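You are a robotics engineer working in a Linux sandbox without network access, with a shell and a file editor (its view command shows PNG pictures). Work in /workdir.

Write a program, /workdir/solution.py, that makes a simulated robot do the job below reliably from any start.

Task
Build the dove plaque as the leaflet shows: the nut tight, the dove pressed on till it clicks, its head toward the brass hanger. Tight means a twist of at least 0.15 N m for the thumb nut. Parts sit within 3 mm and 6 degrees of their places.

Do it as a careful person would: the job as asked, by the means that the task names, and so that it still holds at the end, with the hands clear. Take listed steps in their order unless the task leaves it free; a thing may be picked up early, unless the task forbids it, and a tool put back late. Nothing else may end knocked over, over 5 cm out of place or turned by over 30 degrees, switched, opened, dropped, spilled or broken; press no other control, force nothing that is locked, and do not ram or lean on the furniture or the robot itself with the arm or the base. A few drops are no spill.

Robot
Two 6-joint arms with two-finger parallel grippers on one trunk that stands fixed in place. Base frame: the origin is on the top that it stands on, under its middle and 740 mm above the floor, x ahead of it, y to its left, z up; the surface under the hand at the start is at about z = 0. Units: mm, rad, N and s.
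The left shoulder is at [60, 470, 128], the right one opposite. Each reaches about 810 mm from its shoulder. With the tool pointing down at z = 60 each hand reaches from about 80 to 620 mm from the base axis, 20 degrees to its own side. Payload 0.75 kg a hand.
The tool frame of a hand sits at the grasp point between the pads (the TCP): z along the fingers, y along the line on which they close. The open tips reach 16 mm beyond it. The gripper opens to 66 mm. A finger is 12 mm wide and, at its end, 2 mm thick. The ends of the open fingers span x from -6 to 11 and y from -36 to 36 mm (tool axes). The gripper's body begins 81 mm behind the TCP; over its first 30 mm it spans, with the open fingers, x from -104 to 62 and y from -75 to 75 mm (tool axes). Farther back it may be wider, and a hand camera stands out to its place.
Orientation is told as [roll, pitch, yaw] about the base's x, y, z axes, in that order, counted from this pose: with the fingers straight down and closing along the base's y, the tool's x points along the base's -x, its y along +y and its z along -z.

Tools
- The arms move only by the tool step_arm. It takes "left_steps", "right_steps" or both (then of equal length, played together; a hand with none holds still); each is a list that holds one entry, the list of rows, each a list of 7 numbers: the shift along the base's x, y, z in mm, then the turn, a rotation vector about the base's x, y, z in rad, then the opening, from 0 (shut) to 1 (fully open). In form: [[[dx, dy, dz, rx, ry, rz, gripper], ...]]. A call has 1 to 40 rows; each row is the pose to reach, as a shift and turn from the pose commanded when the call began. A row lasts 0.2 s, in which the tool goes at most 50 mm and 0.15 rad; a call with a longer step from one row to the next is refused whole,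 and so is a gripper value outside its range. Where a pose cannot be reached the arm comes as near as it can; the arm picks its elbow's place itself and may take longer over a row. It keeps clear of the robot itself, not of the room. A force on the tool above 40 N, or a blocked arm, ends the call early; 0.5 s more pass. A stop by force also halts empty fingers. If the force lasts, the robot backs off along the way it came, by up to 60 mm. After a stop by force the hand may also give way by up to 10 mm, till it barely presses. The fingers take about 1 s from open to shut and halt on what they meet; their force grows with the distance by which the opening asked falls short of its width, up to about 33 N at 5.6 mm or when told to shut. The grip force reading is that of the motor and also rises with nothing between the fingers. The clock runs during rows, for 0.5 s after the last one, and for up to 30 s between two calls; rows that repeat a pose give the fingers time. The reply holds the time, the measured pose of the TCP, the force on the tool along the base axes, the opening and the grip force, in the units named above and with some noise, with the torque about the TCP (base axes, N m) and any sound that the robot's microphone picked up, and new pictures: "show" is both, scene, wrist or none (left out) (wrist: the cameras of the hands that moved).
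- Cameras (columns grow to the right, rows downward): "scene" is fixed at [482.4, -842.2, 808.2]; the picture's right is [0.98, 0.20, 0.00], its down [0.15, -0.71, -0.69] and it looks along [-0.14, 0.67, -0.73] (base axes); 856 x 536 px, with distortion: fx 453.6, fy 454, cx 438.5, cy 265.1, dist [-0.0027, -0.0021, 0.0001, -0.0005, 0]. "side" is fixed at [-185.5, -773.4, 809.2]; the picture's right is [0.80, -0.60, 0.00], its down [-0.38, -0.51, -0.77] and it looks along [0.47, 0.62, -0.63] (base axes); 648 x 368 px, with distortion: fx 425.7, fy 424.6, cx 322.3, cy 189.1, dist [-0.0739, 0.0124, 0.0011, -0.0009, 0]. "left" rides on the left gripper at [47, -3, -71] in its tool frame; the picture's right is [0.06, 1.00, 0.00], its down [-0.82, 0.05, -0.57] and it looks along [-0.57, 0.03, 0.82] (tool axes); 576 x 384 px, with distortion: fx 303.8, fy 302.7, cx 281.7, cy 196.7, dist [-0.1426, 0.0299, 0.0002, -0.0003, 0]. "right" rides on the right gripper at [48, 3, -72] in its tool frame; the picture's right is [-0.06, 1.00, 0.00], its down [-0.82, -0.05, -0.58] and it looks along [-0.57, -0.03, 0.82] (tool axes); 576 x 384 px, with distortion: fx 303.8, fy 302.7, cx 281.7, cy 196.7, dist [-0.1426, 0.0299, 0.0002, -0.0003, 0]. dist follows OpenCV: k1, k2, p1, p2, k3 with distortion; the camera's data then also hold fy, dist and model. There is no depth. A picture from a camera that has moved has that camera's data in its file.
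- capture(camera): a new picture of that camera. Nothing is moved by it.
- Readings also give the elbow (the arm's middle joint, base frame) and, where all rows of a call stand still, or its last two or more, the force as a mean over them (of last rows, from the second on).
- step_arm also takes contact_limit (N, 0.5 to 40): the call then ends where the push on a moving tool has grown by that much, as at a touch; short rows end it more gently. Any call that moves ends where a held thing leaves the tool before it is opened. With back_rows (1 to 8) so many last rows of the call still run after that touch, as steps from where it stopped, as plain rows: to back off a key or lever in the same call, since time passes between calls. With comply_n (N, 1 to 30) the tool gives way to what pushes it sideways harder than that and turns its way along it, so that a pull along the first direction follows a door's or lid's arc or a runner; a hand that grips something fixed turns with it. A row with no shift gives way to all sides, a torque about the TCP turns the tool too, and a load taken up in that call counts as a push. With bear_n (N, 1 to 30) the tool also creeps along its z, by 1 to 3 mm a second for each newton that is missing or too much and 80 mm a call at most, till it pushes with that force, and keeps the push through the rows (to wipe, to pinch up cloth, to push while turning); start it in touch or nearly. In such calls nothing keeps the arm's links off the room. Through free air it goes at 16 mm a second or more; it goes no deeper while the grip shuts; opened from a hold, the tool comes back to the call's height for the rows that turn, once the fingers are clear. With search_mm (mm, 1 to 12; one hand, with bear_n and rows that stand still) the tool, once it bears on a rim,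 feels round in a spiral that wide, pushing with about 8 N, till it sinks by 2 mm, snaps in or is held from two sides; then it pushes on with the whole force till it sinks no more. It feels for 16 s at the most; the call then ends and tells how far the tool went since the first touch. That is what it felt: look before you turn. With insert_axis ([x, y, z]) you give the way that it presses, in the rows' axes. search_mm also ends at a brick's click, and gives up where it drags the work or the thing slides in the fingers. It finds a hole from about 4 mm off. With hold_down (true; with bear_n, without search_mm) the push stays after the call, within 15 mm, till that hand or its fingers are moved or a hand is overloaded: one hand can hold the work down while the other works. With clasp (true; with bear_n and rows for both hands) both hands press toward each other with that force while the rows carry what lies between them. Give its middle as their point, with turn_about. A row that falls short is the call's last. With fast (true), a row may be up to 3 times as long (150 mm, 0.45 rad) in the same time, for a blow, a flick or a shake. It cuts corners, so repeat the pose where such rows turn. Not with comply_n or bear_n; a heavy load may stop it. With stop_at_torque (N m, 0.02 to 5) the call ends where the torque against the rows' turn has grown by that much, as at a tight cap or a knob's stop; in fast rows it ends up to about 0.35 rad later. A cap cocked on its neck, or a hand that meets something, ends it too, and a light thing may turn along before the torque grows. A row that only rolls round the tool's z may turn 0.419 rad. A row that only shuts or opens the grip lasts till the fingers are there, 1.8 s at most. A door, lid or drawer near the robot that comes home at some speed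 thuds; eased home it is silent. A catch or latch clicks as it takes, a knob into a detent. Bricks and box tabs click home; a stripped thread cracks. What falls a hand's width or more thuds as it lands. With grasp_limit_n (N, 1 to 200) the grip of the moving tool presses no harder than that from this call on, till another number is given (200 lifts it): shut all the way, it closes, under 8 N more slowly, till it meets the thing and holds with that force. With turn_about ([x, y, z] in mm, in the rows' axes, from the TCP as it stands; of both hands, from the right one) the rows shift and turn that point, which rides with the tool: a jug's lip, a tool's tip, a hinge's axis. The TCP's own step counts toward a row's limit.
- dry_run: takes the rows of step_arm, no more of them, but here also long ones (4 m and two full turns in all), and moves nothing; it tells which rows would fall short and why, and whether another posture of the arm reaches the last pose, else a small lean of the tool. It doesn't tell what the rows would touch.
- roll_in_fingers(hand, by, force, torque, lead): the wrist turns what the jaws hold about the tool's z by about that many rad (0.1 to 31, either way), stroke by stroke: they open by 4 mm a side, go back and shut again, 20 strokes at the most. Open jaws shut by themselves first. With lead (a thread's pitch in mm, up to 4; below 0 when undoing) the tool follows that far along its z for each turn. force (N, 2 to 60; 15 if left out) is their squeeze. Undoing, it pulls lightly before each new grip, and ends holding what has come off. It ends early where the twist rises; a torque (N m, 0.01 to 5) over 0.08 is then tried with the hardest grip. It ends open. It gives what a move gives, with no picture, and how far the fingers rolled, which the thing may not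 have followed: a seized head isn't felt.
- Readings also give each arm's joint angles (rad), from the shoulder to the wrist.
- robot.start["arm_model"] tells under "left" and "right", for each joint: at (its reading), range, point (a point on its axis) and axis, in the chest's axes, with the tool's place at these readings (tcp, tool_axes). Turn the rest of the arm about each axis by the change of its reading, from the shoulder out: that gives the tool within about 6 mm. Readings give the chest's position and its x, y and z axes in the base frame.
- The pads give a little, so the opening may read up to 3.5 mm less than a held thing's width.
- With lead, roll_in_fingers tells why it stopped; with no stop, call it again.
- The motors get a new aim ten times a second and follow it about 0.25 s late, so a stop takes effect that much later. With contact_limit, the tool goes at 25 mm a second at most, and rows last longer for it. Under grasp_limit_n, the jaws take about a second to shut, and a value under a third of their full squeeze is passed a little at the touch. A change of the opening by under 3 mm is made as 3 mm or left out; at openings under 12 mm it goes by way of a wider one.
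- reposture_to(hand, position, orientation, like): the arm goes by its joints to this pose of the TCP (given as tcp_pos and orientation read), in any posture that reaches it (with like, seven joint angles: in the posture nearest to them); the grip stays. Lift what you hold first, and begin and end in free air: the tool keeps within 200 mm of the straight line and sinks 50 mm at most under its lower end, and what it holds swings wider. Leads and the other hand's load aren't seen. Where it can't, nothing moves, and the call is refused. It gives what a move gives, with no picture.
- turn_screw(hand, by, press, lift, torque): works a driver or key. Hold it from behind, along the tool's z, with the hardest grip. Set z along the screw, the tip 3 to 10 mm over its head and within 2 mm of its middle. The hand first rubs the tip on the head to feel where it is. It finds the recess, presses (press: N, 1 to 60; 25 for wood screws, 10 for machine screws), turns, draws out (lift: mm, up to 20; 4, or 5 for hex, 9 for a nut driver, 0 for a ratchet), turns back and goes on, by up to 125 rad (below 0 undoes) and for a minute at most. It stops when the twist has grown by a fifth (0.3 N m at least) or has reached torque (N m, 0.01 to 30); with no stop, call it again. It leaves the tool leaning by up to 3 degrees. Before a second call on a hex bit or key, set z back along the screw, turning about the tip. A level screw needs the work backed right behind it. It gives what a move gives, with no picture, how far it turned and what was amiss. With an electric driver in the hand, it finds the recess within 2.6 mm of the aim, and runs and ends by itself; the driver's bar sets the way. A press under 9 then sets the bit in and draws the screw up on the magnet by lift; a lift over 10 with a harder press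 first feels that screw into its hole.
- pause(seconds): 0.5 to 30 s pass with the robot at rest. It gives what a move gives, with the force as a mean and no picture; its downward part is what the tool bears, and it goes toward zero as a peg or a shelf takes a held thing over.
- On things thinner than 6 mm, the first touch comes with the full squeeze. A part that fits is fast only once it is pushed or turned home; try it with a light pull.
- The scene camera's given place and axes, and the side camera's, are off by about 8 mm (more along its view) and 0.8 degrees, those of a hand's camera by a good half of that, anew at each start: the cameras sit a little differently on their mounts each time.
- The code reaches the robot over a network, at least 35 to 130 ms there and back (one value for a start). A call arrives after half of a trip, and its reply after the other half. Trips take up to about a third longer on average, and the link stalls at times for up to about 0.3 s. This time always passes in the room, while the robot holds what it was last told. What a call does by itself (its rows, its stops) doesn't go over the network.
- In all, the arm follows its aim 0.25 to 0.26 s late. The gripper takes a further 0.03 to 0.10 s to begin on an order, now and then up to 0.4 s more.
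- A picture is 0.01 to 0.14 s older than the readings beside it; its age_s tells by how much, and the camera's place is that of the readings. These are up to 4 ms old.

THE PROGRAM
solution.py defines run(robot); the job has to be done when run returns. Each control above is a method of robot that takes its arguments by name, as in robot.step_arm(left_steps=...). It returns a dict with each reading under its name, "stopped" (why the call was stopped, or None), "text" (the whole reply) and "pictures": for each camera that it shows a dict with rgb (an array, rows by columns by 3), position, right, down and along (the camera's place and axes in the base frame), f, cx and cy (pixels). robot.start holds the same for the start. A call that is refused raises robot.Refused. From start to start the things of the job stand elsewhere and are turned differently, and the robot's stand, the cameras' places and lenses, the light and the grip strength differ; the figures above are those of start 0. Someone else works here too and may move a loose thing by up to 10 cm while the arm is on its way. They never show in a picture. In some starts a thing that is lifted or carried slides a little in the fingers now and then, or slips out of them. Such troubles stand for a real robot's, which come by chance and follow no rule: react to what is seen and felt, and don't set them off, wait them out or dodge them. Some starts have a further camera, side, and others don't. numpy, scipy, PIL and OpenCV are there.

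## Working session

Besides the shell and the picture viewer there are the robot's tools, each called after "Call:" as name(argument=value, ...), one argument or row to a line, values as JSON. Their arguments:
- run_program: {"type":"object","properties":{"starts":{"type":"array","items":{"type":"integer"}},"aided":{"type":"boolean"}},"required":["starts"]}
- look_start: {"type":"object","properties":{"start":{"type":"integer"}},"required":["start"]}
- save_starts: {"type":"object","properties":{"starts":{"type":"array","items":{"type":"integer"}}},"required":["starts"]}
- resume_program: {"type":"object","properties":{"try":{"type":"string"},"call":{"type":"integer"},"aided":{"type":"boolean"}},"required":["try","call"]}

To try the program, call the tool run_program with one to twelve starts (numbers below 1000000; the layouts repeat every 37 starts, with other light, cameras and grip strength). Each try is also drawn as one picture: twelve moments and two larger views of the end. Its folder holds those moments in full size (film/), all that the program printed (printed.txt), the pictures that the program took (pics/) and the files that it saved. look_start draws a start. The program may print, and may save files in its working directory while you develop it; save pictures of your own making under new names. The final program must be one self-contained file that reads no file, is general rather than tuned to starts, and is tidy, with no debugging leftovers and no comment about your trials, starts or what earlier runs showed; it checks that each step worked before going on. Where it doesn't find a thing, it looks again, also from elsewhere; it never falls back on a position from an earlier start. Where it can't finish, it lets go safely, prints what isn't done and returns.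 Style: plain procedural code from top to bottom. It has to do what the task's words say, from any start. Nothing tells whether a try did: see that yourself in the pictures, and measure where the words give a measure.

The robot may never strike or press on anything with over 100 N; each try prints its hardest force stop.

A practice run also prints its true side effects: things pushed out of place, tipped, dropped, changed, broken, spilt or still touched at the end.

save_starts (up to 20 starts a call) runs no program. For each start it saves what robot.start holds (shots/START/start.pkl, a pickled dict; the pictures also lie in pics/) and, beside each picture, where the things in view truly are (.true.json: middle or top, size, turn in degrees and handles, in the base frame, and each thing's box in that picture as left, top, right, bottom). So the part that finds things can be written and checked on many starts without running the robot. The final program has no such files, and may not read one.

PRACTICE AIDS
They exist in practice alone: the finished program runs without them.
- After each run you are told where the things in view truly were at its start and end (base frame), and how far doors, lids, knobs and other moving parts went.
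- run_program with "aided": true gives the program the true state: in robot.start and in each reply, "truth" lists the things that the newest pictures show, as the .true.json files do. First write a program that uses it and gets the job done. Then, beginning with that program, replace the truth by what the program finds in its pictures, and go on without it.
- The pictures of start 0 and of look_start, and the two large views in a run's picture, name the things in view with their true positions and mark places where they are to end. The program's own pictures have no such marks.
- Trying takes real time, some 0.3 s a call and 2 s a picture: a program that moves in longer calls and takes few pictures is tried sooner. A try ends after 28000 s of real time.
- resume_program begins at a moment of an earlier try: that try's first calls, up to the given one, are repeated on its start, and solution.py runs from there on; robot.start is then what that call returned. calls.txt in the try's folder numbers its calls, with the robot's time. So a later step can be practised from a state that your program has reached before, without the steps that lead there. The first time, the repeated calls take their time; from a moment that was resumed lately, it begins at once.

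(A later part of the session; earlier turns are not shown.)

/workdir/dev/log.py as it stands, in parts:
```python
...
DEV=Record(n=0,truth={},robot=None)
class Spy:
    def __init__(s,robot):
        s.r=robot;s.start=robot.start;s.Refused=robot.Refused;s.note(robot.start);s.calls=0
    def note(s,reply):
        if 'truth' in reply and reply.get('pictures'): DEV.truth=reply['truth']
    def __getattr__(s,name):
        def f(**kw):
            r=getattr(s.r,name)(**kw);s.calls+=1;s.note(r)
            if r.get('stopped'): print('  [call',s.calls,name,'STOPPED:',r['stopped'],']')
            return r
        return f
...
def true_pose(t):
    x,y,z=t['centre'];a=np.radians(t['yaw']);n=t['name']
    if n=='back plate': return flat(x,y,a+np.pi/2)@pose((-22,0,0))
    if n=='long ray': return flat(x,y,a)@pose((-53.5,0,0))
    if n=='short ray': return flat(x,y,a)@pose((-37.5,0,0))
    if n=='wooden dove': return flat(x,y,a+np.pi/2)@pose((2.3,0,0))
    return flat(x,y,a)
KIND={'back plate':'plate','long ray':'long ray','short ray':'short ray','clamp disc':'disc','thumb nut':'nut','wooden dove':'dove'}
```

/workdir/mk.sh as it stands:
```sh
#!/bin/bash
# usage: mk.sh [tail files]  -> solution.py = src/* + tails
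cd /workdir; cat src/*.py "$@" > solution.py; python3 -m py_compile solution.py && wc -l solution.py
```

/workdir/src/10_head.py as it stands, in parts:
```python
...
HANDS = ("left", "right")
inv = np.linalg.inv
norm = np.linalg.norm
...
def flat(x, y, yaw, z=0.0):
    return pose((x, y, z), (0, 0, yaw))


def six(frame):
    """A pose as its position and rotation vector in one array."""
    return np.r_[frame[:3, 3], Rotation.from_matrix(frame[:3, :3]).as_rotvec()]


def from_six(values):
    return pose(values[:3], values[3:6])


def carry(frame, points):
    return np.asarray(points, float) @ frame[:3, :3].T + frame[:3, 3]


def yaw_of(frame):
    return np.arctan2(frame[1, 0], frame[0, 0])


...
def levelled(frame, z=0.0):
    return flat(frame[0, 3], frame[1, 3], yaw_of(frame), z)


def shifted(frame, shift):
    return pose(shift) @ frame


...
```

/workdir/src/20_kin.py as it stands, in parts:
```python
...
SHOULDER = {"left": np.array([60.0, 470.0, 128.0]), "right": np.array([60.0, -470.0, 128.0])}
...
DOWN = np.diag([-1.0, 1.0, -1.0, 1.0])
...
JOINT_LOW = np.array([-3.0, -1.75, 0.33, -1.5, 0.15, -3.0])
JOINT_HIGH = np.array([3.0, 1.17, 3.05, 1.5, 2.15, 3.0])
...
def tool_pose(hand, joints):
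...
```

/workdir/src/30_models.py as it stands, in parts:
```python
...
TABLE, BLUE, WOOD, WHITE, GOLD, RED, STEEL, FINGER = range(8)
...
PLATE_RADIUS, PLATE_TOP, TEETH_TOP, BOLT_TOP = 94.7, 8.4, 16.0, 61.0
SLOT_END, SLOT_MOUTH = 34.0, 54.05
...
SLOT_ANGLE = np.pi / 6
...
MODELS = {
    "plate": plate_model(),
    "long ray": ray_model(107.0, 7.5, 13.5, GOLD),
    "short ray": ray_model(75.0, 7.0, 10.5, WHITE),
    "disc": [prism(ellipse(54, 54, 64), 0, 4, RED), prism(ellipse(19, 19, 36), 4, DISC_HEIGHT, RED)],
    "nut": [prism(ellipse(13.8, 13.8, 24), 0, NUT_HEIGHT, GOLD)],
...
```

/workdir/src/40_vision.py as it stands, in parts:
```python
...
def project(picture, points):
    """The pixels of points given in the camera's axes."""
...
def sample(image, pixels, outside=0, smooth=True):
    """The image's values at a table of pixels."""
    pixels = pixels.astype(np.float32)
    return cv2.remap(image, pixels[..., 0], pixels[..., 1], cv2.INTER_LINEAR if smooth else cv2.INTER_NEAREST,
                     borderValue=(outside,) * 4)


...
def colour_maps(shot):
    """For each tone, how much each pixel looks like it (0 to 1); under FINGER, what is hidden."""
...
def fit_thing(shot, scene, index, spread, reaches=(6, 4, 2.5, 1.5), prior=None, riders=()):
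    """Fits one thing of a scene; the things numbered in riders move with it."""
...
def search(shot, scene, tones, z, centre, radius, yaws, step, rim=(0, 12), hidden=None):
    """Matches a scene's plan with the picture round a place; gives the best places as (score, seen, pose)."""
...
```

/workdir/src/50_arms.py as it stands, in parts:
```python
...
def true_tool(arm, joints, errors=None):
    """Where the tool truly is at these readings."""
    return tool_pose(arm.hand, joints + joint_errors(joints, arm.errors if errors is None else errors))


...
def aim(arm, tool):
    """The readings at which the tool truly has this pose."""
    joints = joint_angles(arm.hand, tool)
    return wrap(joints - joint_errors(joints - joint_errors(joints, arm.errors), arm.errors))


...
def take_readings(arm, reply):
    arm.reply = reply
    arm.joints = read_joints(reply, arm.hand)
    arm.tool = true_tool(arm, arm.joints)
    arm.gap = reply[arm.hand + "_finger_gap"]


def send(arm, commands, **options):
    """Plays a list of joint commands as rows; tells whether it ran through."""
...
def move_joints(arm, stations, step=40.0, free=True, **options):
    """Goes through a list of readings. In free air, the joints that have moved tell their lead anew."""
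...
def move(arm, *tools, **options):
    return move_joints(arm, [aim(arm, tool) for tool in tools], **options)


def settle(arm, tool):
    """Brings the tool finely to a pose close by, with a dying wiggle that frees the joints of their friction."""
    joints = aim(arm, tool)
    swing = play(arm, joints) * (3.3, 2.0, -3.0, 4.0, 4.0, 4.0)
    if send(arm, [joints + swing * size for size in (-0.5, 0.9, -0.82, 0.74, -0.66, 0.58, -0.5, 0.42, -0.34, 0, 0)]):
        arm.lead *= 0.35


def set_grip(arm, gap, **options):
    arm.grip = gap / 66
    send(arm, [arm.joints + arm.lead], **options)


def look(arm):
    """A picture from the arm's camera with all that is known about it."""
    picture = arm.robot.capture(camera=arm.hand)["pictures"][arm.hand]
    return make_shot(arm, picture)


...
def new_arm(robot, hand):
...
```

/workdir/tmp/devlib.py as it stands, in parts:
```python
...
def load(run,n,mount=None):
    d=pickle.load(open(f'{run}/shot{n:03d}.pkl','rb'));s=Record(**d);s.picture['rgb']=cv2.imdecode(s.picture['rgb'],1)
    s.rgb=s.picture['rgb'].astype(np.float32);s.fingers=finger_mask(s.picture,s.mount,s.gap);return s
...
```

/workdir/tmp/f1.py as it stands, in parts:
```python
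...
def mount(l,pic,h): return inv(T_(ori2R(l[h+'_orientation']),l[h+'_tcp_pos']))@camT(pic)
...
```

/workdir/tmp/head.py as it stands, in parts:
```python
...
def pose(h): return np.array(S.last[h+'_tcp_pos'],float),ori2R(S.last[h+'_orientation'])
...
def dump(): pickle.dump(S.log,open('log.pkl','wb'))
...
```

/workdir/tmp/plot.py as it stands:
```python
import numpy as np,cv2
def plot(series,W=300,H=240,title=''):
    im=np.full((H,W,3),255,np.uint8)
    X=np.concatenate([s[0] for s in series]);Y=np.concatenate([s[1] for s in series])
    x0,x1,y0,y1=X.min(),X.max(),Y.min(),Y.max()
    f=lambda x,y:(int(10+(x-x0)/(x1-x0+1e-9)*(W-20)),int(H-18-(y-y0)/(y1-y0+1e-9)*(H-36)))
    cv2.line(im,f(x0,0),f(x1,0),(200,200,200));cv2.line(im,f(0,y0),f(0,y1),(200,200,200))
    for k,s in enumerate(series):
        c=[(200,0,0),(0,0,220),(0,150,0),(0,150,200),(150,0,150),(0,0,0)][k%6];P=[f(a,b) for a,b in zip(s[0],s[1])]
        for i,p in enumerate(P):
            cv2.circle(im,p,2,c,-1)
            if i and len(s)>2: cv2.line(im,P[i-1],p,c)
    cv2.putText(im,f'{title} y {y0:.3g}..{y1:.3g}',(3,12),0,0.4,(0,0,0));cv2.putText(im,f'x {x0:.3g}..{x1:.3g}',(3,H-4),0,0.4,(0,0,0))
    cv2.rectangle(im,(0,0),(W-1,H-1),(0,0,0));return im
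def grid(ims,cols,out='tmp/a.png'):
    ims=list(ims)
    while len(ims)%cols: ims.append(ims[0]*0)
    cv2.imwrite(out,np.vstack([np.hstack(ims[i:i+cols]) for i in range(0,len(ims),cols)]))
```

View /workdir/tmp/a.png

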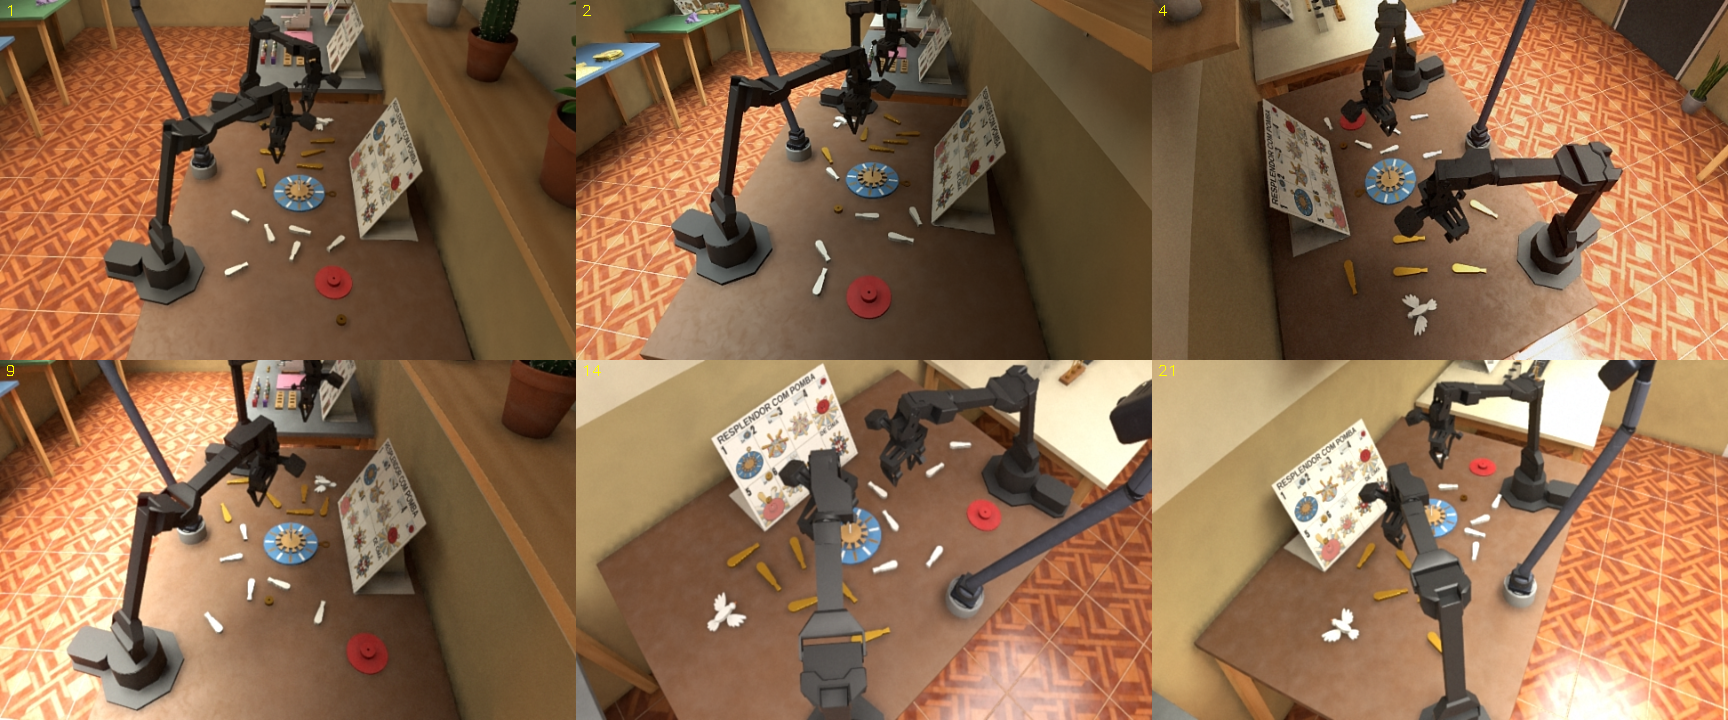

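```bash
cd /workdir && cat > src/60_room.py <<'EOF'
# ---------------------------------------------------------------- where an arm can go

def can_reach(arm, tool):
    joints = aim(arm, tool)
    return bool((joints > JOINT_LOW).all() and (joints < JOINT_HIGH).all())


def can_take(arm, table, tool):
    return can_reach(arm, tool) and tool[2, 3] > 10 and norm(carry(tool, (0, 0, -150))[:2]) > 150


def heading(arm, place):
    """The direction from the arm's shoulder to a place."""
    way = place[:2] - SHOULDER[arm.hand][:2]
    return np.arctan2(way[1], way[0])


def view_pose(arm, table, place, distance, roll, lean=0.0):
    """A tool pose from which the camera sees a place clear of the fingers, leaning outward about so much."""
    sight = np.array([-0.27, 0.0, 0.96]) * distance + arm.mount[:3, 3]
    for extra in np.arange(0, 0.95, 0.1):
        for way in np.radians([0, 45, -45, 90, -90, 135, -135, 180]):
            tilt = pose(turn=(extra * np.sin(way), -lean - extra * np.cos(way), 0))
            tool = pose(place, (0, 0, heading(arm, place))) @ tilt @ DOWN @ flat(0, 0, roll) @ pose(-sight)
            if tool[2, 3] > 110 and can_take(arm, table, tool):
                return tool
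    return None


EOF
cat > src/70_find.py <<'EOF'
# ---------------------------------------------------------------- finding the things

def plate_scene(table):
    """The plate with what has been put on it, in its own axes."""
    return [(MODELS["plate"], np.eye(4))] + [(MODELS[thing.kind], thing.seat) for thing in table.fitted]


def fit_plate(shot, table, frame, spread, reaches, others=()):
    scene = [(model, inv(shot.camera) @ frame @ seat) for model, seat in plate_scene(table)]
    return fit_thing(shot, scene + list(others), 0, spread, reaches, riders=range(1, len(scene)))


def see_plate(shot, table, radius=130, others=(), rough=False):
    """Fits the plate in a shot, searching round its last place if need be. Its yaw is told within a sixth of a turn."""
    spread = [30, 30, 30, 0.1, 0.1, 0.1] if rough else [10, 10, 3, 0.01, 0.01, 0.1]
    if not rough:
        fit = fit_plate(shot, table, table.plate, spread, (7, 5, 3, 1.5), others)
        if fit.share > 0.75 and fit.count > 60:
            return fit
    yaws = yaw_of(table.plate) + np.radians(np.arange(-30, 30, 3))
    for score, seen, frame in search(shot, plate_scene(table), [BLUE], PLATE_TOP, table.plate[:2, 3], radius, yaws, 2)[:3]:
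        fit = fit_plate(shot, table, frame, spread, (7, 7, 7, 5, 3, 1.5), others)
        if fit.share > 0.7 and fit.count > 60:
            return fit
    return None


def calibrate(arms, table):
    """Finds each arm's joint offsets and camera mount from views of the plate, which lies level on the table."""
    views = []
    for number, arm in enumerate(arms):
        for roll, distance, lean in ((-2.4, 260, 0), (-1.2, 380, 0.55), (2.4, 240, 0), (1.2, 380, 0.55), (0, 260, 0)):
            tool = view_pose(arm, table, table.plate[:3, 3], distance, roll, lean)
            if tool is None:
                continue
            move(arm, tool)
            shot = look(arm)
            fit = see_plate(shot, table, rough=True)
            if fit:
                table.plate = levelled(shot.camera @ fit.frame)
                doubt = 0.5 * inv(fit.information + 1e-6 * np.eye(6)) + np.diag([0.3 ** 2] * 3 + [0.0015 ** 2] * 3)
                views.append((number, shot.joints, inv(fit.frame), np.linalg.cholesky(inv(doubt)).T))
        park(arm, table)
    spread = np.r_[np.tile([0.025, 0.015, 0.015, 0.04, 0.03, 0.04, 0.7, 0.7, 0.7, 0.006, 0.006, 0.006], 2), 50, 50, 0.2]

    def misses(scaled):
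        values = scaled * spread
        plate = table.plate @ flat(*values[24:])
        result = [scaled]
        for number, joints, back, weight in views:
            arm, own = arms[number], values[12 * number:12 * number + 12]
            camera = tool_pose(arm.hand, joints + own[:6]) @ arm.mount @ from_six(own[6:])
            result.append(weight @ six(back @ inv(camera) @ plate))
        return np.concatenate(result)

    solution = least_squares(misses, np.zeros(27))
    values = solution.x * spread
    print("calibration", len(views), solution.cost, values)
    table.plate = table.plate @ flat(*values[24:])
    for arm, own in zip(arms, values[:24].reshape(2, 12)):
        arm.errors, arm.mount = own[:6], arm.mount @ from_six(own[6:])
        take_readings(arm, arm.reply)


def park(arm, table):
    move(arm, pose(SHOULDER[arm.hand] + (230, 0, 60)) @ DOWN)


SEARCH = {"long ray": (GOLD, 12, 60), "short ray": (WHITE, 12, 48), "disc": (RED, 5, 1), "nut": (GOLD, 9, 1),
          "dove": (WHITE, 7, 48)}


def see_thing(shot, table, thing, radius):
    """Fits a loose thing in a shot; tells whether it was there."""
    tone, z, turns = SEARCH[thing.kind]
    model = MODELS[thing.kind]
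    yaws = np.arange(turns) * 2 * np.pi / turns
    for score, seen, frame in search(shot, [(model, np.eye(4))], [tone], z, thing.frame[:2, 3], radius, yaws, 1.5, (3, 10))[:3]:
        fit = fit_thing(shot, [(model, inv(shot.camera) @ frame)], 0, [10, 10, 0.7, 0.005, 0.005, 0.2])
        print("  see", thing.kind, shot.n, "score %.2f share %.2f" % (score, fit.share), six(inv(thing.frame) @ shot.camera @ fit.frame))
        if fit.share > 0.6:
            thing.frame = shot.camera @ fit.frame
            return True
    return False


EOF
cat > src/80_hands.py <<'EOF'
# ---------------------------------------------------------------- taking and placing

GRASP = {"long ray": pose((37, 0, 18.5)) @ DOWN, "short ray": pose((37, 0, 18.5)) @ DOWN}
OPENING = {"long ray": 40, "short ray": 40}


def raised(tool, height):
    return shifted(tool, (0, 0, height))


def reach_down(arm, tool):
    """Goes down to a pose and mends what the joints' friction has left of the way."""
    move(arm, tool)
    for _ in range(3):
        miss = arm.tool[:3, 3] - tool[:3, 3]
        print("  down", miss)
        if abs(miss[2]) < 1.3 and norm(miss[:2]) < 3:
            break
        move(arm, tool)


def pick(arm, table, thing):
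    arm.grip = OPENING[thing.kind] / 66
    move(arm, raised(arm.tool, max(0, 100 - arm.tool[2, 3])), raised(thing.frame @ GRASP[thing.kind], 80))
    if not see_thing(look(arm), table, thing, 130):
        return False
    tool = thing.frame @ GRASP[thing.kind]
    move(arm, raised(tool, 20))
    print("  above", arm.tool[:3, 3] - tool[:3, 3])
    reach_down(arm, tool)
    set_grip(arm, 0)
    print("  gap", arm.gap, arm.tool[:3, 3] - tool[:3, 3])
    slip = six(inv(arm.tool @ inv(GRASP[thing.kind])) @ thing.frame) * (1, 0, 1, 0, 1, 0)
    arm.held, arm.hold = thing, inv(GRASP[thing.kind]) @ from_six(slip)
    move(arm, raised(arm.tool, 40))
    see_held(arm, look(arm), [])
    return True


def see_held(arm, shot, scene):
    model = MODELS[arm.held.kind]
    fit = fit_thing(shot, scene + [(model, inv(arm.mount) @ arm.hold)], len(scene), [3, 1.5, 1, 0.015, 0.015, 0.05], (12, 8, 4, 2))
    print("  held", shot.n, "share %.2f n %d" % (fit.share, fit.count), six(inv(arm.hold) @ arm.mount @ fit.frame))
    arm.hold = arm.mount @ fit.frame


def slot_seat(number):
    return flat(0, 0, number * SLOT_ANGLE) @ pose((SLOT_END + 1.1, 0, PLATE_TOP))


def shoulder_to(arm, joints, height):
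    """These readings with the shoulder alone turned till the held thing's origin is at that height."""
    joints = joints.copy()
    for _ in range(3):
        place = (true_tool(arm, joints) @ arm.hold)[:3, 3]
        joints[1] += (place[2] - height) / norm(place[:2] - SHOULDER[arm.hand][:2])
    return joints


def insert(arm, table, number):
    seat = slot_seat(number)
    above = raised(table.plate @ seat @ inv(arm.hold), 22)
    move(arm, raised(arm.tool, 35), raised(above, 45))
    move(arm, above)
    for attempt in range(3):
        for again in range(2):
            shot = look(arm)
            fit = see_plate(shot, table, others=[(MODELS[arm.held.kind], inv(arm.mount) @ arm.hold)])
            if not fit:
                print("no plate", shot.n)
                return False
            plate = shot.camera @ fit.frame
            print("  plate", shot.n, "share %.2f n %d" % (fit.share, fit.count), six(inv(table.plate) @ plate))
            table.plate = levelled(plate)
            see_held(arm, shot, [(model, fit.frame @ place) for model, place in plate_scene(table)])
            entry = plate @ raised(seat, TEETH_TOP - PLATE_TOP)
            goal = aim(arm, entry @ inv(arm.hold))
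            for _ in range(6):
                miss = six(pose((-10, 0, 0)) @ inv(entry) @ true_tool(arm, shoulder_to(arm, arm.joints, entry[2, 3])) @ arm.hold @ pose((10, 0, 0)))
                print("  miss", miss[:2], miss[3:] * 1000, "height", (inv(entry) @ arm.tool @ arm.hold)[2, 3].round(1))
                if abs(miss[0]) < 0.7 and abs(miss[1]) + 10 * abs(miss[5]) < 0.3:
                    break
                settle(arm, goal)
        move_joints(arm, [shoulder_to(arm, arm.joints, entry[2, 3] - 3)], step=6, free=False)
        print("  tried", six(inv(plate @ seat) @ arm.tool @ arm.hold), arm.reply[arm.hand + "_contact_force"])
        move_joints(arm, [shoulder_to(arm, arm.joints, (arm.tool @ arm.hold)[2, 3] - 4)], step=6, free=False)
        sunk = six(inv(plate @ seat) @ arm.tool @ arm.hold)
        print("  sunk", sunk, arm.reply[arm.hand + "_contact_force"])
        shot = look(arm)
        fit = see_plate(shot, table, others=[(MODELS[arm.held.kind], inv(arm.mount) @ arm.hold)])
        if fit:
            see_held(arm, shot, [(model, fit.frame @ place) for model, place in plate_scene(table)])
            print("  seen", six(inv(fit.frame @ seat) @ inv(arm.mount) @ arm.hold), "plate", six(inv(plate) @ shot.camera @ fit.frame))
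        if sunk[2] < 3:
            break
        move(arm, above)
    set_grip(arm, arm.gap + 10)
    arm.held.seat = seat
    table.fitted.append(arm.held)
    arm.held = None
    move(arm, raised(arm.tool, 25), raised(arm.tool, 80))
    look(arm)
    return True


EOF
python3 - <<'EOF'
s=open('/workdir/src/50_arms.py').read()
a=s.index("def settle");b=s.index("def set_grip")
s=s[:a]+'''def settle(arm, joints):
    """Brings all joints but the shoulder finely to readings close by, with a dying wiggle that frees them of friction."""
    joints = np.r_[joints[0], arm.joints[1], joints[2:]]
    swing = np.array([10, 0, -24, 12, 24, 12]) / 1000
    if send(arm, [joints + swing * size for size in (-0.5, 0.9, -0.82, 0.74, -0.66, 0.58, -0.5, 0.42, -0.34, 0, 0)]):
        arm.lead *= np.where(swing, 0.35, 1)


'''+s[b:]
open('/workdir/src/50_arms.py','w').write(s)
s=open('/workdir/dev/log.py').read()
s=s.replace("s.calls+=1;s.note(r)\n","s.calls+=1;s.note(r)\n            with open('calls.pkl','ab') as o: pickle.dump((name,kw,{k:v for k,v in r.items() if k not in('pictures','truth')}),o)\n")
s=s.replace("s.calls=0\n","s.calls=0\n        with open('calls.pkl','wb') as o: pickle.dump(('start',{},{k:v for k,v in s.start.items() if k not in('pictures','truth')}),o)\n")
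open('/workdir/dev/log.py','w').write(s)
EOF
cat > dev/exp4.py <<'EOF'

def run(robot):
    robot=Spy(robot)
    arms=[new_arm(robot,h) for h in HANDS]
    things=[Record(kind=KIND[t['name']],frame=true_pose(t)) for t in DEV.truth]
    table=Record(plate=things[0].frame,loose=things[1:],fitted=[])
    for arm in arms: park(arm,table)
    calibrate(arms,table)
    for arm,kind,first in ((arms[0],'long ray',1),(arms[1],'short ray',0)):
        rays=[t for t in table.loose if t.kind==kind and can_take(arm,table,t.frame@GRASP[kind]) and t.frame[0,3]<410 and norm(t.frame[:2,3]-SHOULDER[arm.hand][:2])>190]
        slots=[n for n in range(first,12,2) if can_take(arm,table,table.plate@slot_seat(n)@GRASP[kind])]
        for t,n in list(zip(rays,slots))[:3]:
            print(kind,n,robot.calls)
            if pick(arm,table,t): insert(arm,table,n)
        park(arm,table)
    for i in range(40): print()
EOF
./mk.sh dev/log.py dev/exp4.py
```

```text
859 solution.py
```

Call:
run_program(
  starts=[27],
  aided=true,
)

```text
start 27: the program ran to its end; ended at 109 s after 54 calls; force stops 0; side effects: none; picture: runs/010_start27/film.png
truly, at the start (base frame, mm): back plate middle [236.0, -13.0, 31.0], turned -102.0 degrees; long ray middle [48.0, 105.0, 6.0], turned -145.0 degrees; long ray middle [80.0, 329.0, 6.0], turned -26.0 degrees; long ray middle [235.0, 318.0, 6.0], turned 1.0 degrees; long ray middle [369.0, 138.0, 6.0], turned -150.0 degrees; long ray middle [401.0, 325.0, 6.0], turned -36.0 degrees; long ray middle [281.0, 254.0, 6.0], turned 177.0 degrees; short ray middle [340.0, -177.0, 6.0], turned -18.0 degrees; short ray middle [-44.0, -158.0, 6.0], turned -52.0 degrees; short ray middle [325.0, -451.0, 6.0], turned 83.0 degrees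; short ray middle [252.0, -186.0, 6.0], turned 105.0 degrees; short ray middle [33.0, -346.0, 6.0], turned -11.0 degrees; short ray middle [472.0, -285.0, 6.0], turned 2.0 degrees; clamp disc middle [209.0, -371.0, 9.0], turned 97.0 degrees; thumb nut middle [160.0, -248.0, 6.0], turned -113.0 degrees; wooden dove middle [446.0, 464.0, 9.0], turned 23.0 degrees
truly, at the end (base frame, mm): back plate middle [236.0, -13.0, 31.0], turned -102.0 degrees; long ray middle [48.0, 105.0, 6.0], turned -145.0 degrees; long ray middle [80.0, 329.0, 6.0], turned -26.0 degrees; long ray middle [235.0, 318.0, 6.0], turned 1.0 degrees; long ray middle [369.0, 138.0, 6.0], turned -150.0 degrees; long ray middle [401.0, 325.0, 6.0], turned -36.0 degrees; long ray middle [281.0, 254.0, 6.0], turned 177.0 degrees; short ray middle [340.0, -177.0, 6.0], turned -18.0 degrees; short ray middle [-44.0, -158.0, 6.0], turned -52.0 degrees; short ray middle [325.0, -451.0, 6.0], turned 83.0 degrees; short ray middle [252.0, -186.0, 6.0], turned 105.0 degrees; short ray middle [33.0, -346.0, 6.0], turned -11.0 degrees; short ray middle [472.0, -285.0, 6.0], turned 2.0 degrees; clamp disc middle [209.0, -371.0, 9.0], turned 97.0 degrees; thumb nut middle [160.0, -248.0, 6.0], turned -113.0 degrees; wooden dove middle [446.0, 464.0, 9.0], turned 23.0 degrees
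calibration 10 3796236.928976845 [  -0.52    0.55    0.01    1.06    0.21   -1.65   12.11 -306.41  188.08   -1.85   -0.38   -0.42    0.14    0.13   -0.08   -0.21   -0.05    0.69   15.15    6.94  -28.55   -0.      0.03   -0.02
   40.14   -4.71    0.55]
long ray 1 24
long ray 5 26
long ray 7 28
  see long ray 14 score 0.38 share 0.00 [-131.42   14.14    0.      0.      0.      2.36]
  see long ray 14 score 0.31 share 0.00 [-87.42  34.47   0.    -0.    -0.    -1.94]
short ray 0 31
  see short ray 15 score 0.85 share 0.69 [18.45 38.52 -0.19 -0.    0.   -0.42]
  above [-1.23  3.7  19.97]
  down [-1.64  1.72  0.3 ]
  gap 0.0 [-1.98  1.24 -2.44]
  held 16 share 0.15 n 10 [ 1.8   2.76 -0.1  -0.    0.    0.02]
no plate 17
short ray 2 41
  see short ray 18 score 0.96 share 0.48 [-1.01 59.1  -0.01  0.   -0.   -0.42]
  see short ray 18 score 0.80 share 0.34 [87.38 28.21  0.01  0.    0.    2.89]
  see short ray 18 score 0.73 share 0.21 [65.85 35.12  0.01 -0.    0.    2.87]
short ray 4 43
  see short ray 19 score 0.98 share 0.73 [-29.36   8.25   0.06   0.    -0.    -0.42]
  above [ 1.71 -5.34 21.51]
  down [-1.22 -1.45  0.57]
  gap 0.0 [-1.34  0.22 -0.82]
  held 20 share 0.20 n 12 [ 0.35  1.09 -0.06 -0.    0.    0.02]
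no plate 21
```

```bash
cd /workdir && python3 - <<'EOF'
s=open('src/70_find.py').read()
s=s.replace('''def see_plate(''','''def stripes_agree(shot, frame):
    """Whether the stripes that should be white at this pose of the plate are paler than the others."""
    points = [[carry(flat(0, 0, k * SLOT_ANGLE), (r, 0, PLATE_TOP)) for r in range(63, 90, 3)] for k in range(12)]
    pixels = project(shot.picture, carry(inv(shot.camera) @ frame, points))
    maps = colour_maps(shot)
    shown = 1 - sample(np.maximum(maps[FINGER], maps[BLUE]), pixels, outside=1) + 1e-6
    paleness = sample(shot.rgb[..., 2] / (shot.rgb[..., 0] + 5), pixels)
    return np.average(paleness[::2], weights=shown[::2]) >= np.average(paleness[1::2], weights=shown[1::2])


def see_plate(''')
s=s.replace("np.arange(-30, 30, 3)","np.arange(-15, 15, 3)")
s=s.replace('''        fit = fit_plate(shot, table, frame, spread, (7, 7, 7''','''        if not stripes_agree(shot, frame):
            frame = frame @ flat(0, 0, np.copysign(SLOT_ANGLE, yaw_of(inv(frame) @ table.plate)))
        fit = fit_plate(shot, table, frame, spread, (7, 7, 7''')
open('src/70_find.py','w').write(s)
s=open('dev/exp4.py').read()
s=s.replace("    for i in range(40): print()\n","")
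open('dev/exp4.py','w').write(s)
s=open('dev/log.py').read()
s+='''
_print=print
def print(*a):
    with open('log.txt','a') as o: _print(*a,file=o)
'''
open('dev/log.py','w').write(s)
EOF
./mk.sh dev/log.py dev/exp4.py
```

```text
874 solution.py
```

Call:
run_program(
  starts=[27],
  aided=true,
)

```text
start 27: the program crashed; ended at 264 s after 180 calls; force stops 1, the hardest at 54 N; side effects: dp short1 is still touched; picture: runs/011_start27/film.png
truly, at the start (base frame, mm): back plate middle [236.0, -13.0, 31.0], turned -102.0 degrees; long ray middle [48.0, 105.0, 6.0], turned -145.0 degrees; long ray middle [80.0, 329.0, 6.0], turned -26.0 degrees; long ray middle [235.0, 318.0, 6.0], turned 1.0 degrees; long ray middle [369.0, 138.0, 6.0], turned -150.0 degrees; long ray middle [401.0, 325.0, 6.0], turned -36.0 degrees; long ray middle [281.0, 254.0, 6.0], turned 177.0 degrees; short ray middle [340.0, -177.0, 6.0], turned -18.0 degrees; short ray middle [-44.0, -158.0, 6.0], turned -52.0 degrees; short ray middle [325.0, -451.0, 6.0], turned 83.0 degrees; short ray middle [252.0, -186.0, 6.0], turned 105.0 degrees; short ray middle [33.0, -346.0, 6.0], turned -11.0 degrees; short ray middle [472.0, -285.0, 6.0], turned 2.0 degrees; clamp disc middle [209.0, -371.0, 9.0], turned 97.0 degrees; thumb nut middle [160.0, -248.0, 6.0], turned -113.0 degrees; wooden dove middle [446.0, 464.0, 9.0], turned 23.0 degrees
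truly, at the end (base frame, mm): back plate middle [235.0, -12.0, 31.0], turned -102.0 degrees; long ray middle [48.0, 105.0, 6.0], turned -145.0 degrees; long ray middle [80.0, 329.0, 6.0], turned -26.0 degrees; long ray middle [296.0, 20.0, 15.0], turned 18.0 degrees; long ray middle [140.0, 58.0, 15.0], turned 136.0 degrees; long ray middle [249.0, 79.0, 16.0], turned 60.0 degrees; long ray middle [281.0, 254.0, 6.0], turned 177.0 degrees; short ray middle [283.0, -22.0, 15.0], turned -12.0 degrees; short ray middle [31.0, -36.0, 85.0], turned 1.0 degrees; short ray middle [325.0, -451.0, 6.0], turned 83.0 degrees; short ray middle [252.0, -186.0, 6.0], turned 105.0 degrees; short ray middle [33.0, -346.0, 6.0], turned -11.0 degrees; short ray middle [472.0, -285.0, 6.0], turned 2.0 degrees; clamp disc middle [209.0, -371.0, 9.0], turned 97.0 degrees; thumb nut middle [160.0, -248.0, 6.0], turned -113.0 degrees; wooden dove middle [446.0, 464.0, 9.0], turned 23.0 degrees
Traceback (most recent call last):
  File "solution.py", line 873, in run
    if pick(arm,table,t): insert(arm,table,n)
                          ~~~~~~^^^^^^^^^^^^^
  File "solution.py", line 801, in insert
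    settle(arm, goal)
    ~~~~~~^^^^^^^^^^^
  File "solution.py", line 563, in settle
    if send(arm, [joints + swing * size for size in (-0.5, 0.9, -0.82, 0.74, -0.66, 0.58, -0.5, 0.42, -0.34, 0, 0)]):
       ~~~~^^^^^^^^^^^^^^^^^^^^^^^^^^^^^^^^^^^^^^^^^^^^^^^^^^^^^^^^^^^^^^^^^^^^^^^^^^^^^^^^^^^^^^^^^^^^^^^^^^^^^^^^^
  File "solution.py", line 525, in send
    take_readings(arm, arm.robot.step_arm(**{arm.hand + "_steps": [rows]}, **options))
                       ~~~~~~~~~~~~~~~~~~^^^^^^^^^^^^^^^^^^^^^^^^^^^^^^^^^^^^^^^^^^^^
  File "solution.py", line 836, in f
    r=getattr(s.r,name)(**kw);s.calls+=1;s.note(r)
Refused: row 1 steps farther than a row can; nothing moved
```

```bash
cd /workdir; cat runs/011_start27/log.txt | cut -c1-200
```

```text
calibration 10 26.520182509838712 [ 0.02 -0.    0.01 -0.04 -0.01 -0.02  0.09  0.76 -1.44  0.   -0.   -0.    0.01  0.   -0.   -0.03 -0.03  0.   -0.6   0.12 -1.38 -0.    0.    0.01  7.08 11.05  0.01]
long ray 1 24
  see long ray 12 score 0.97 share 0.85 [ 3.68 -1.39 -0.43  0.    0.    0.01]
  above [-1.19 -2.54 23.21]
  down [-1.52 -3.11 -1.74]
  down [-1.25 -2.43 -2.21]
  down [-0.91  0.16 -2.15]
  gap 16.4 [ 0.08  0.07 -1.45]
  held 13 share 0.73 n 60 [ 0.48 -0.6   0.22 -0.   -0.01  0.01]
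  plate 14 share 0.96 n 454 [-0.7  -0.14  1.3   0.   -0.    0.  ]
  held 14 share 0.87 n 65 [ 0.02  0.03  0.05 -0.01  0.   -0.  ]
  miss [0.51 2.68] [20.97  0.68 -2.32] height 11.9
  miss [ 0.   -0.23] [2.59 3.99 2.26] height 8.5
  plate 15 share 0.95 n 439 [-0.2  -0.25  1.33  0.   -0.   -0.  ]
  held 15 share 0.78 n 63 [ 0.03 -0.05 -0.01 -0.   -0.    0.  ]
  miss [ 0.33 -0.11] [-2.48  3.25  3.91] height 8.5
  tried [ 0.71  0.11  5.96 -0.    0.    0.  ] [1.6, -4.8, 5.9]
  sunk [ 0.88 -0.04  5.76 -0.    0.    0.  ] [2.7, -3.9, 6.3]
  held 16 share 0.87 n 69 [-0.01 -0.1   0.07 -0.01  0.    0.  ]
  seen [ 0.69 -0.23  5.68 -0.01  0.    0.01] plate [ 0.11  0.17  0.15  0.   -0.    0.  ]
  plate 17 share 0.98 n 449 [-0.14  0.61  0.97  0.   -0.    0.  ]
  held 17 share 0.87 n 66 [ 0.03 -0.07 -0.03 -0.01  0.    0.  ]
  miss [-0.3   0.82] [ 2.36  3.64 -3.91] height 15.7
  miss [ 0.38 -0.48] [ 2.79 -0.52 -0.33] height 18.0
  miss [-0.58 -1.05] [-7.45 -3.46  2.14] height 14.8
  miss [-0.32  0.53] [0.73 1.71 0.08] height 15.8
  miss [-0.12  0.03] [ 4.51 -2.86  0.68] height 17.3
  plate 18 share 0.96 n 436 [ 0.01  0.03  0.91  0.   -0.    0.  ]
  held 18 share 0.86 n 65 [ 0.03 -0.02 -0.04 -0.    0.    0.  ]
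  miss [-0.1  -0.07] [-0.64 -1.9  -0.47] height 17.3
  tried [ 0.72 -0.42  5.36 -0.   -0.    0.  ] [-3.5, 9.5, 5.2]
  sunk [1.18 0.52 1.51 0.   0.   0.  ] [1.6, -3.9, 5.8]
  held 19 share 0.84 n 65 [ 0.87  0.06 -0.97 -0.    0.02  0.01]
  seen [ 2.06  0.18 -0.02  0.    0.02  0.01] plate [-0.15  0.23  0.61 -0.    0.    0.  ]
long ray 3 55
  see long ray 21 score 0.98 share 0.89 [ 2.    2.54 -0.03 -0.   -0.    0.01]
  above [-3.84 -2.09 22.91]
  down [ 0.68  1.89 -1.  ]
  gap 16.0 [ 0.64  1.71 -2.23]
  held 22 share 0.70 n 56 [ 1.94  0.79  0.28 -0.   -0.01 -0.03]
  plate 23 share 0.91 n 374 [ 0.27 -0.44  1.44  0.    0.    0.  ]
  held 23 share 0.81 n 62 [ 0.19  0.18 -0.17 -0.    0.   -0.  ]
  miss [1.65 3.95] [  9.36 -20.19  -4.28] height 13.0
  miss [0.46 0.39] [-9.16  1.16  3.82] height 8.6
  miss [ 1.55 -0.1 ] [-1.15 -2.08  3.65] height 9.5
  miss [-0.19  1.06] [ 2.12 -1.34 -1.41] height 11.5
  miss [ 0.38 -0.47] [-0.3   0.29 -3.34] height 11.2
  miss [-0.1   0.09] [-1.44  0.38  1.67] height 11.0
  plate 24 share 0.90 n 361 [ 0.01  0.17  1.09  0.    0.   -0.  ]
  held 24 share 0.88 n 68 [ 0.08  0.04 -0.38 -0.   -0.    0.  ]
  miss [-0.21  0.15] [-2.52 -2.72  2.56] height 11.0
  tried [-0.39 -0.31  8.76 -0.   -0.    0.  ] [-1.9, 3.1, 3.8]
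  sunk [-0.39 -0.31  8.76 -0.   -0.    0.  ] [-1.0, 2.1, 2.6]
  held 25 share 0.97 n 62 [-0.66 -0.02  0.07 -0.   -0.   -0.  ]
  seen [-0.89 -0.2   8.61 -0.   -0.01  0.  ] plate [ 0.11 -0.18  0.26 -0.    0.   -0.  ]
  plate 26 share 0.94 n 394 [-0.1  -0.04  1.18  0.    0.   -0.  ]
  held 26 share 0.92 n 65 [ 0.68 -0.05 -0.18 -0.    0.    0.  ]
  miss [3.46 2.63] [  8.62 -26.34  -2.54] height 18.6
  miss [-1.04  0.75] [ 0.74  0.44 -3.16] height 18.4
  miss [-0.69 -0.38] [ 0.4   1.93 -1.08] height 18.1
  miss [-0.02 -0.46] [-2.31 -0.15  0.82] height 17.5
  miss [0.1  0.15] [ 0.4   2.29 -0.99] height 17.3
  plate 27 share 0.92 n 386 [ 0.17 -0.17  1.22  0.    0.    0.  ]
  held 27 share 0.95 n 69 [ 0.02 -0.07 -0.09 -0.   -0.    0.  ]
  miss [0.27 0.22] [-0.34  2.38  0.21] height 17.1
  tried [ 0.21  0.1   7.49  0.    0.   -0.  ] [0.0, -2.6, 4.9]
  sunk [ 1.19  0.49  5.57  0.   -0.   -0.  ] [1.7, -3.9, 5.6]
  held 28 share 0.92 n 65 [ 0.01 -0.01 -0.04 -0.   -0.    0.  ]
  seen [ 1.11  0.5   5.56  0.   -0.   -0.  ] plate [ 0.07  0.08 -0.   -0.   -0.    0.  ]
  plate 29 share 0.95 n 365 [-0.32  0.35  0.96  0.    0.    0.  ]
  held 29 share 0.93 n 67 [ 0.03 -0.02 -0.1  -0.   -0.   -0.  ]
  miss [4.55 0.6 ] [  3.47 -28.06  -4.51] height 13.7
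  miss [-0.04  0.28] [ 2.06 -1.52  0.81] height 14.5
  plate 30 share 0.90 n 363 [-0.26 -0.08  1.18  0.    0.   -0.  ]
  held 30 share 0.94 n 68 [ 0.   -0.05 -0.04 -0.   -0.    0.  ]
  miss [-0.02 -0.01] [-1.31 -2.81  2.11] height 14.3
  tried [-0.26 -0.7   6.42 -0.   -0.    0.  ] [0.5, -1.7, 6.1]
  sunk [-0.26 -0.7   6.42 -0.   -0.    0.  ] [0.9, -3.9, 7.1]
  held 31 share 1.00 n 73 [ 0.06  0.12 -0.29  0.   -0.    0.  ]
  seen [-0.3  -0.41  6.1   0.   -0.    0.  ] plate [ 0.23  0.11 -0.02  0.   -0.    0.  ]
long ray 5 95
  see long ray 33 score 0.88 share 0.75 [-89.27  81.75   0.01  -0.     0.     0.6 ]
  above [ 0.82  5.67 13.76]
  down [0.3  0.17 0.13]
  gap 16.0 [ 0.42 -0.02 -0.46]
  held 34 share 0.91 n 68 [ 1.11  1.39  0.02 -0.    0.   -0.04]
  plate 35 share 0.95 n 392 [1.06 0.34 1.46 0.   0.   0.  ]
  held 35 share 0.88 n 63 [ 1.   -0.3  -0.41 -0.    0.01  0.01]
  miss [6.46 0.35] [ -2.58 -25.47  18.14] height 11.9
  miss [1.14 1.28] [ 3.29  0.79 -2.12] height 10.5
  miss [0.99 0.71] [-0.28 -3.71 -2.38] height 12.0
  miss [0.79 0.51] [-1.19 -1.53 -0.33] height 11.8
  miss [ 0.03 -0.99] [0.9  0.12 0.82] height 10.9
  miss [-0.41  0.74] [-0.83  2.55 -1.28] height 12.4
  plate 36 share 0.94 n 376 [-0.13  0.12  1.16  0.    0.   -0.  ]
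  held 36 share 0.92 n 66 [ 0.01 -0.13  0.03 -0.   -0.    0.  ]
  miss [-0.31 -0.5 ] [-2.34 -4.67  0.63] height 12.2
  miss [-0.56  0.71] [ 0.75 -1.37  2.75] height 12.0
  miss [ 0.32 -0.63] [-2.4  -2.7   1.79] height 10.4
  miss [1.24 0.24] [ 0.14 -0.78 -4.05] height 10.0
  miss [ 0.43 -0.31] [1.1  3.74 0.12] height 9.1
  miss [-0.53 -0.01] [0.83 3.83 3.01] height 10.1
  tried [ 0.14 -0.13  6.66 -0.    0.    0.  ] [-2.7, 9.3, 1.8]
  sunk [ 0.14 -0.13  6.66 -0.    0.    0.  ] [-0.7, 2.7, 5.4]
  held 37 share 0.93 n 66 [ 0.08 -0.08 -0.09 -0.    0.    0.  ]
  seen [ 0.34 -0.34  6.15 -0.   -0.    0.  ] plate [ 0.08 -0.15  0.48  0.   -0.    0.  ]
  plate 38 share 0.93 n 387 [ 0.04 -0.06  1.04  0.    0.    0.  ]
  held 38 share 0.90 n 63 [ 0.01 -0.03 -0.08 -0.    0.    0.  ]
  miss [ 3.26 -2.21] [-23.68 -12.55  11.66] height 14.5
  miss [-0.62 -0.19] [ 0.89 -0.45  0.38] height 14.5
  plate 39 share 0.94 n 386 [-0.05 -0.01  1.37  0.    0.   -0.  ]
  held 39 share 0.96 n 66 [ 0.04  0.   -0.07 -0.   -0.    0.  ]
  miss [-0.7  -0.17] [ 1.14 -2.2   0.71] height 14.1
  miss [-1.04  1.34] [3.06 0.79 0.75] height 14.2
  miss [ 1.23 -0.31] [-1.89 -4.22  0.76] height 12.3
  miss [ 0.7  -0.41] [-1.17 -0.1  -1.09] height 11.7
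  miss [ 0.45 -1.11] [ 1.27 -0.38  2.97] height 11.3
  miss [-0.11  0.17] [-1.45 -0.58 -1.26] height 13.7
  tried [-0.49  0.65  6.58 -0.   -0.   -0.  ] [-1.9, 1.4, 2.8]
  sunk [-0.49  0.47  6.16 -0.   -0.   -0.  ] [-1.9, 5.4, 4.8]
  held 40 share 0.88 n 60 [ 0.01 -0.02 -0.12 -0.   -0.    0.  ]
  seen [-0.24  0.4   5.85 -0.   -0.   -0.  ] plate [ 0.22 -0.15  0.24  0.   -0.    0.  ]
  plate 41 share 0.94 n 383 [ 0.    0.08  1.24  0.    0.   -0.  ]
  held 41 share 0.76 n 58 [ 0.05  0.37 -0.12  0.    0.   -0.  ]
  miss [3.74 0.15] [-18.16  -9.19   3.1 ] height 13.2
  miss [-0.08 -0.25] [-1.12 -0.42  1.61] height 12.6
  plate 42 share 0.92 n 375 [ 0.06 -0.23  1.28  0.    0.    0.  ]
  held 42 share 0.95 n 61 [ 0.02 -0.35 -0.09 -0.   -0.    0.  ]
  miss [ 0.07 -0.71] [-4.43 -3.95  5.22] height 12.5
  miss [-0.61  0.76] [ 2.13  0.9  -2.58] height 12.2
  miss [0.12 0.24] [-1.5   0.53  1.42] height 11.7
  tried [-0.47  0.01  6.3  -0.    0.   -0.  ] [0.2, -3.4, 5.4]
  sunk [-0.47 -0.13  5.47 -0.    0.   -0.  ] [-1.0, 0.4, 4.9]
  held 43 share 0.94 n 67 [ 0.04  0.02 -0.13 -0.    0.    0.  ]
  seen [-0.49  0.08  5.5  -0.    0.    0.  ] plate [ 0.03  0.14 -0.12 -0.   -0.   -0.  ]
short ray 0 146
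  see short ray 45 score 0.91 share 0.86 [ 5.17  1.12  0.16  0.   -0.   -0.01]
  above [-0.24 -0.07 21.47]
  down [ 0.95 -0.9  -0.17]
  gap 15.2 [ 1.34 -0.77 -1.75]
  held 46 share 0.95 n 75 [ 0.66 -0.23  1.23 -0.   -0.02  0.  ]
  plate 47 share 0.96 n 352 [-0.57 -0.04  2.01  0.    0.   -0.  ]
  held 47 share 0.97 n 75 [-0.03  0.05  0.06  0.   -0.   -0.  ]
  miss [-1.08 -2.  ] [-27.45   4.32   4.11] height 14.2
  miss [-0.68  1.16] [ 1.   -1.98 -0.5 ] height 7.9
  miss [-0.43  1.53] [ 2.74 -3.88 -0.5 ] height 8.1
  miss [-0.24 -0.02] [-0.75  3.56 -0.48] height 7.2
  plate 48 share 0.97 n 335 [-0.72  0.24  1.68  0.    0.   -0.  ]
  held 48 share 0.96 n 75 [ 0.05  0.03  0.06  0.    0.   -0.  ]
  miss [ 0.49 -0.3 ] [-0.75  4.27 -0.75] height 7.6
  miss [0.99 0.55] [ 0.34 -4.36  0.35] height 8.2
  miss [-0.08 -0.82] [-1.92  3.06  1.38] height 7.2
  miss [-0.42  0.1 ] [ 1.28  0.13 -2.61] height 7.2
  tried [-0.43 -0.23  5.81 -0.    0.   -0.  ] [1.4, 1.9, 4.7]
  sunk [-0.74 -0.85  1.64 -0.01  0.   -0.  ] [-1.9, -4.8, 1.6]
  held 49 share 0.93 n 63 [ 0.01  0.04  0.04 -0.    0.    0.  ]
  seen [-0.93 -0.32  1.68 -0.01  0.   -0.  ] plate [ 0.21 -0.37 -0.01  0.   -0.   -0.  ]
short ray 2 169
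  see short ray 51 score 0.93 share 0.96 [ 4.31  2.97  0.18 -0.   -0.    0.01]
  above [-0.82 -3.56 21.46]
  down [ 1.01 -0.31 -0.99]
  gap 15.2 [ 0.91 -0.62 -2.2 ]
  held 52 share 0.97 n 75 [ 1.11 -0.24 -1.11 -0.   -0.01  0.  ]
  [call 178 step_arm STOPPED: stopped in row 3 (right hand): the force on the tool passed its limit at 54 N (the readings are from after the stop) (hand on the robot's body); the commanded pose is now
  plate 53 share 0.96 n 437 [ 1.81  0.32  0.24  0.   -0.   -0.  ]
  held 53 share 0.88 n 60 [ 0.04 -2.66 -0.01  0.    0.    0.07]
  miss [-214.49  129.97] [-189.92  143.01 -770.59] height 66.0
```

```bash
cd /workdir && grep STOPPED runs/011_start27/log.txt; cat > tmp/ms.py <<'EOF'
exec(open('/workdir/tmp/devlib.py').read())
# ms.py RUN "[idx]" cols scale [crop]
run=sys.argv[1];sc=float(sys.argv[4]);crop=eval(sys.argv[5]) if len(sys.argv)>5 else (0,0,576,384);ims=[]
for n in eval(sys.argv[2]):
    s=load(run,n);im=s.picture['rgb'][crop[1]:crop[3],crop[0]:crop[2],::-1];im=cv2.resize(im,None,fx=sc,fy=sc,interpolation=cv2.INTER_CUBIC if sc>1 else cv2.INTER_AREA).copy()
    cv2.putText(im,f'{n} {s.hand[0]} c{s.call}',(4,im.shape[0]-6),0,.5,(0,255,255));ims.append(im)
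grid(ims,int(sys.argv[3]))
EOF
python3 tmp/ms.py runs/011_start27 "[12,13,15,19,20,32,44,48,50]" 3 0.9
```

```text
  [call 178 step_arm STOPPED: stopped in row 3 (right hand): the force on the tool passed its limit at 54 N (the readings are from after the stop) (hand on the robot's body); the commanded pose is now the measured one ]
```

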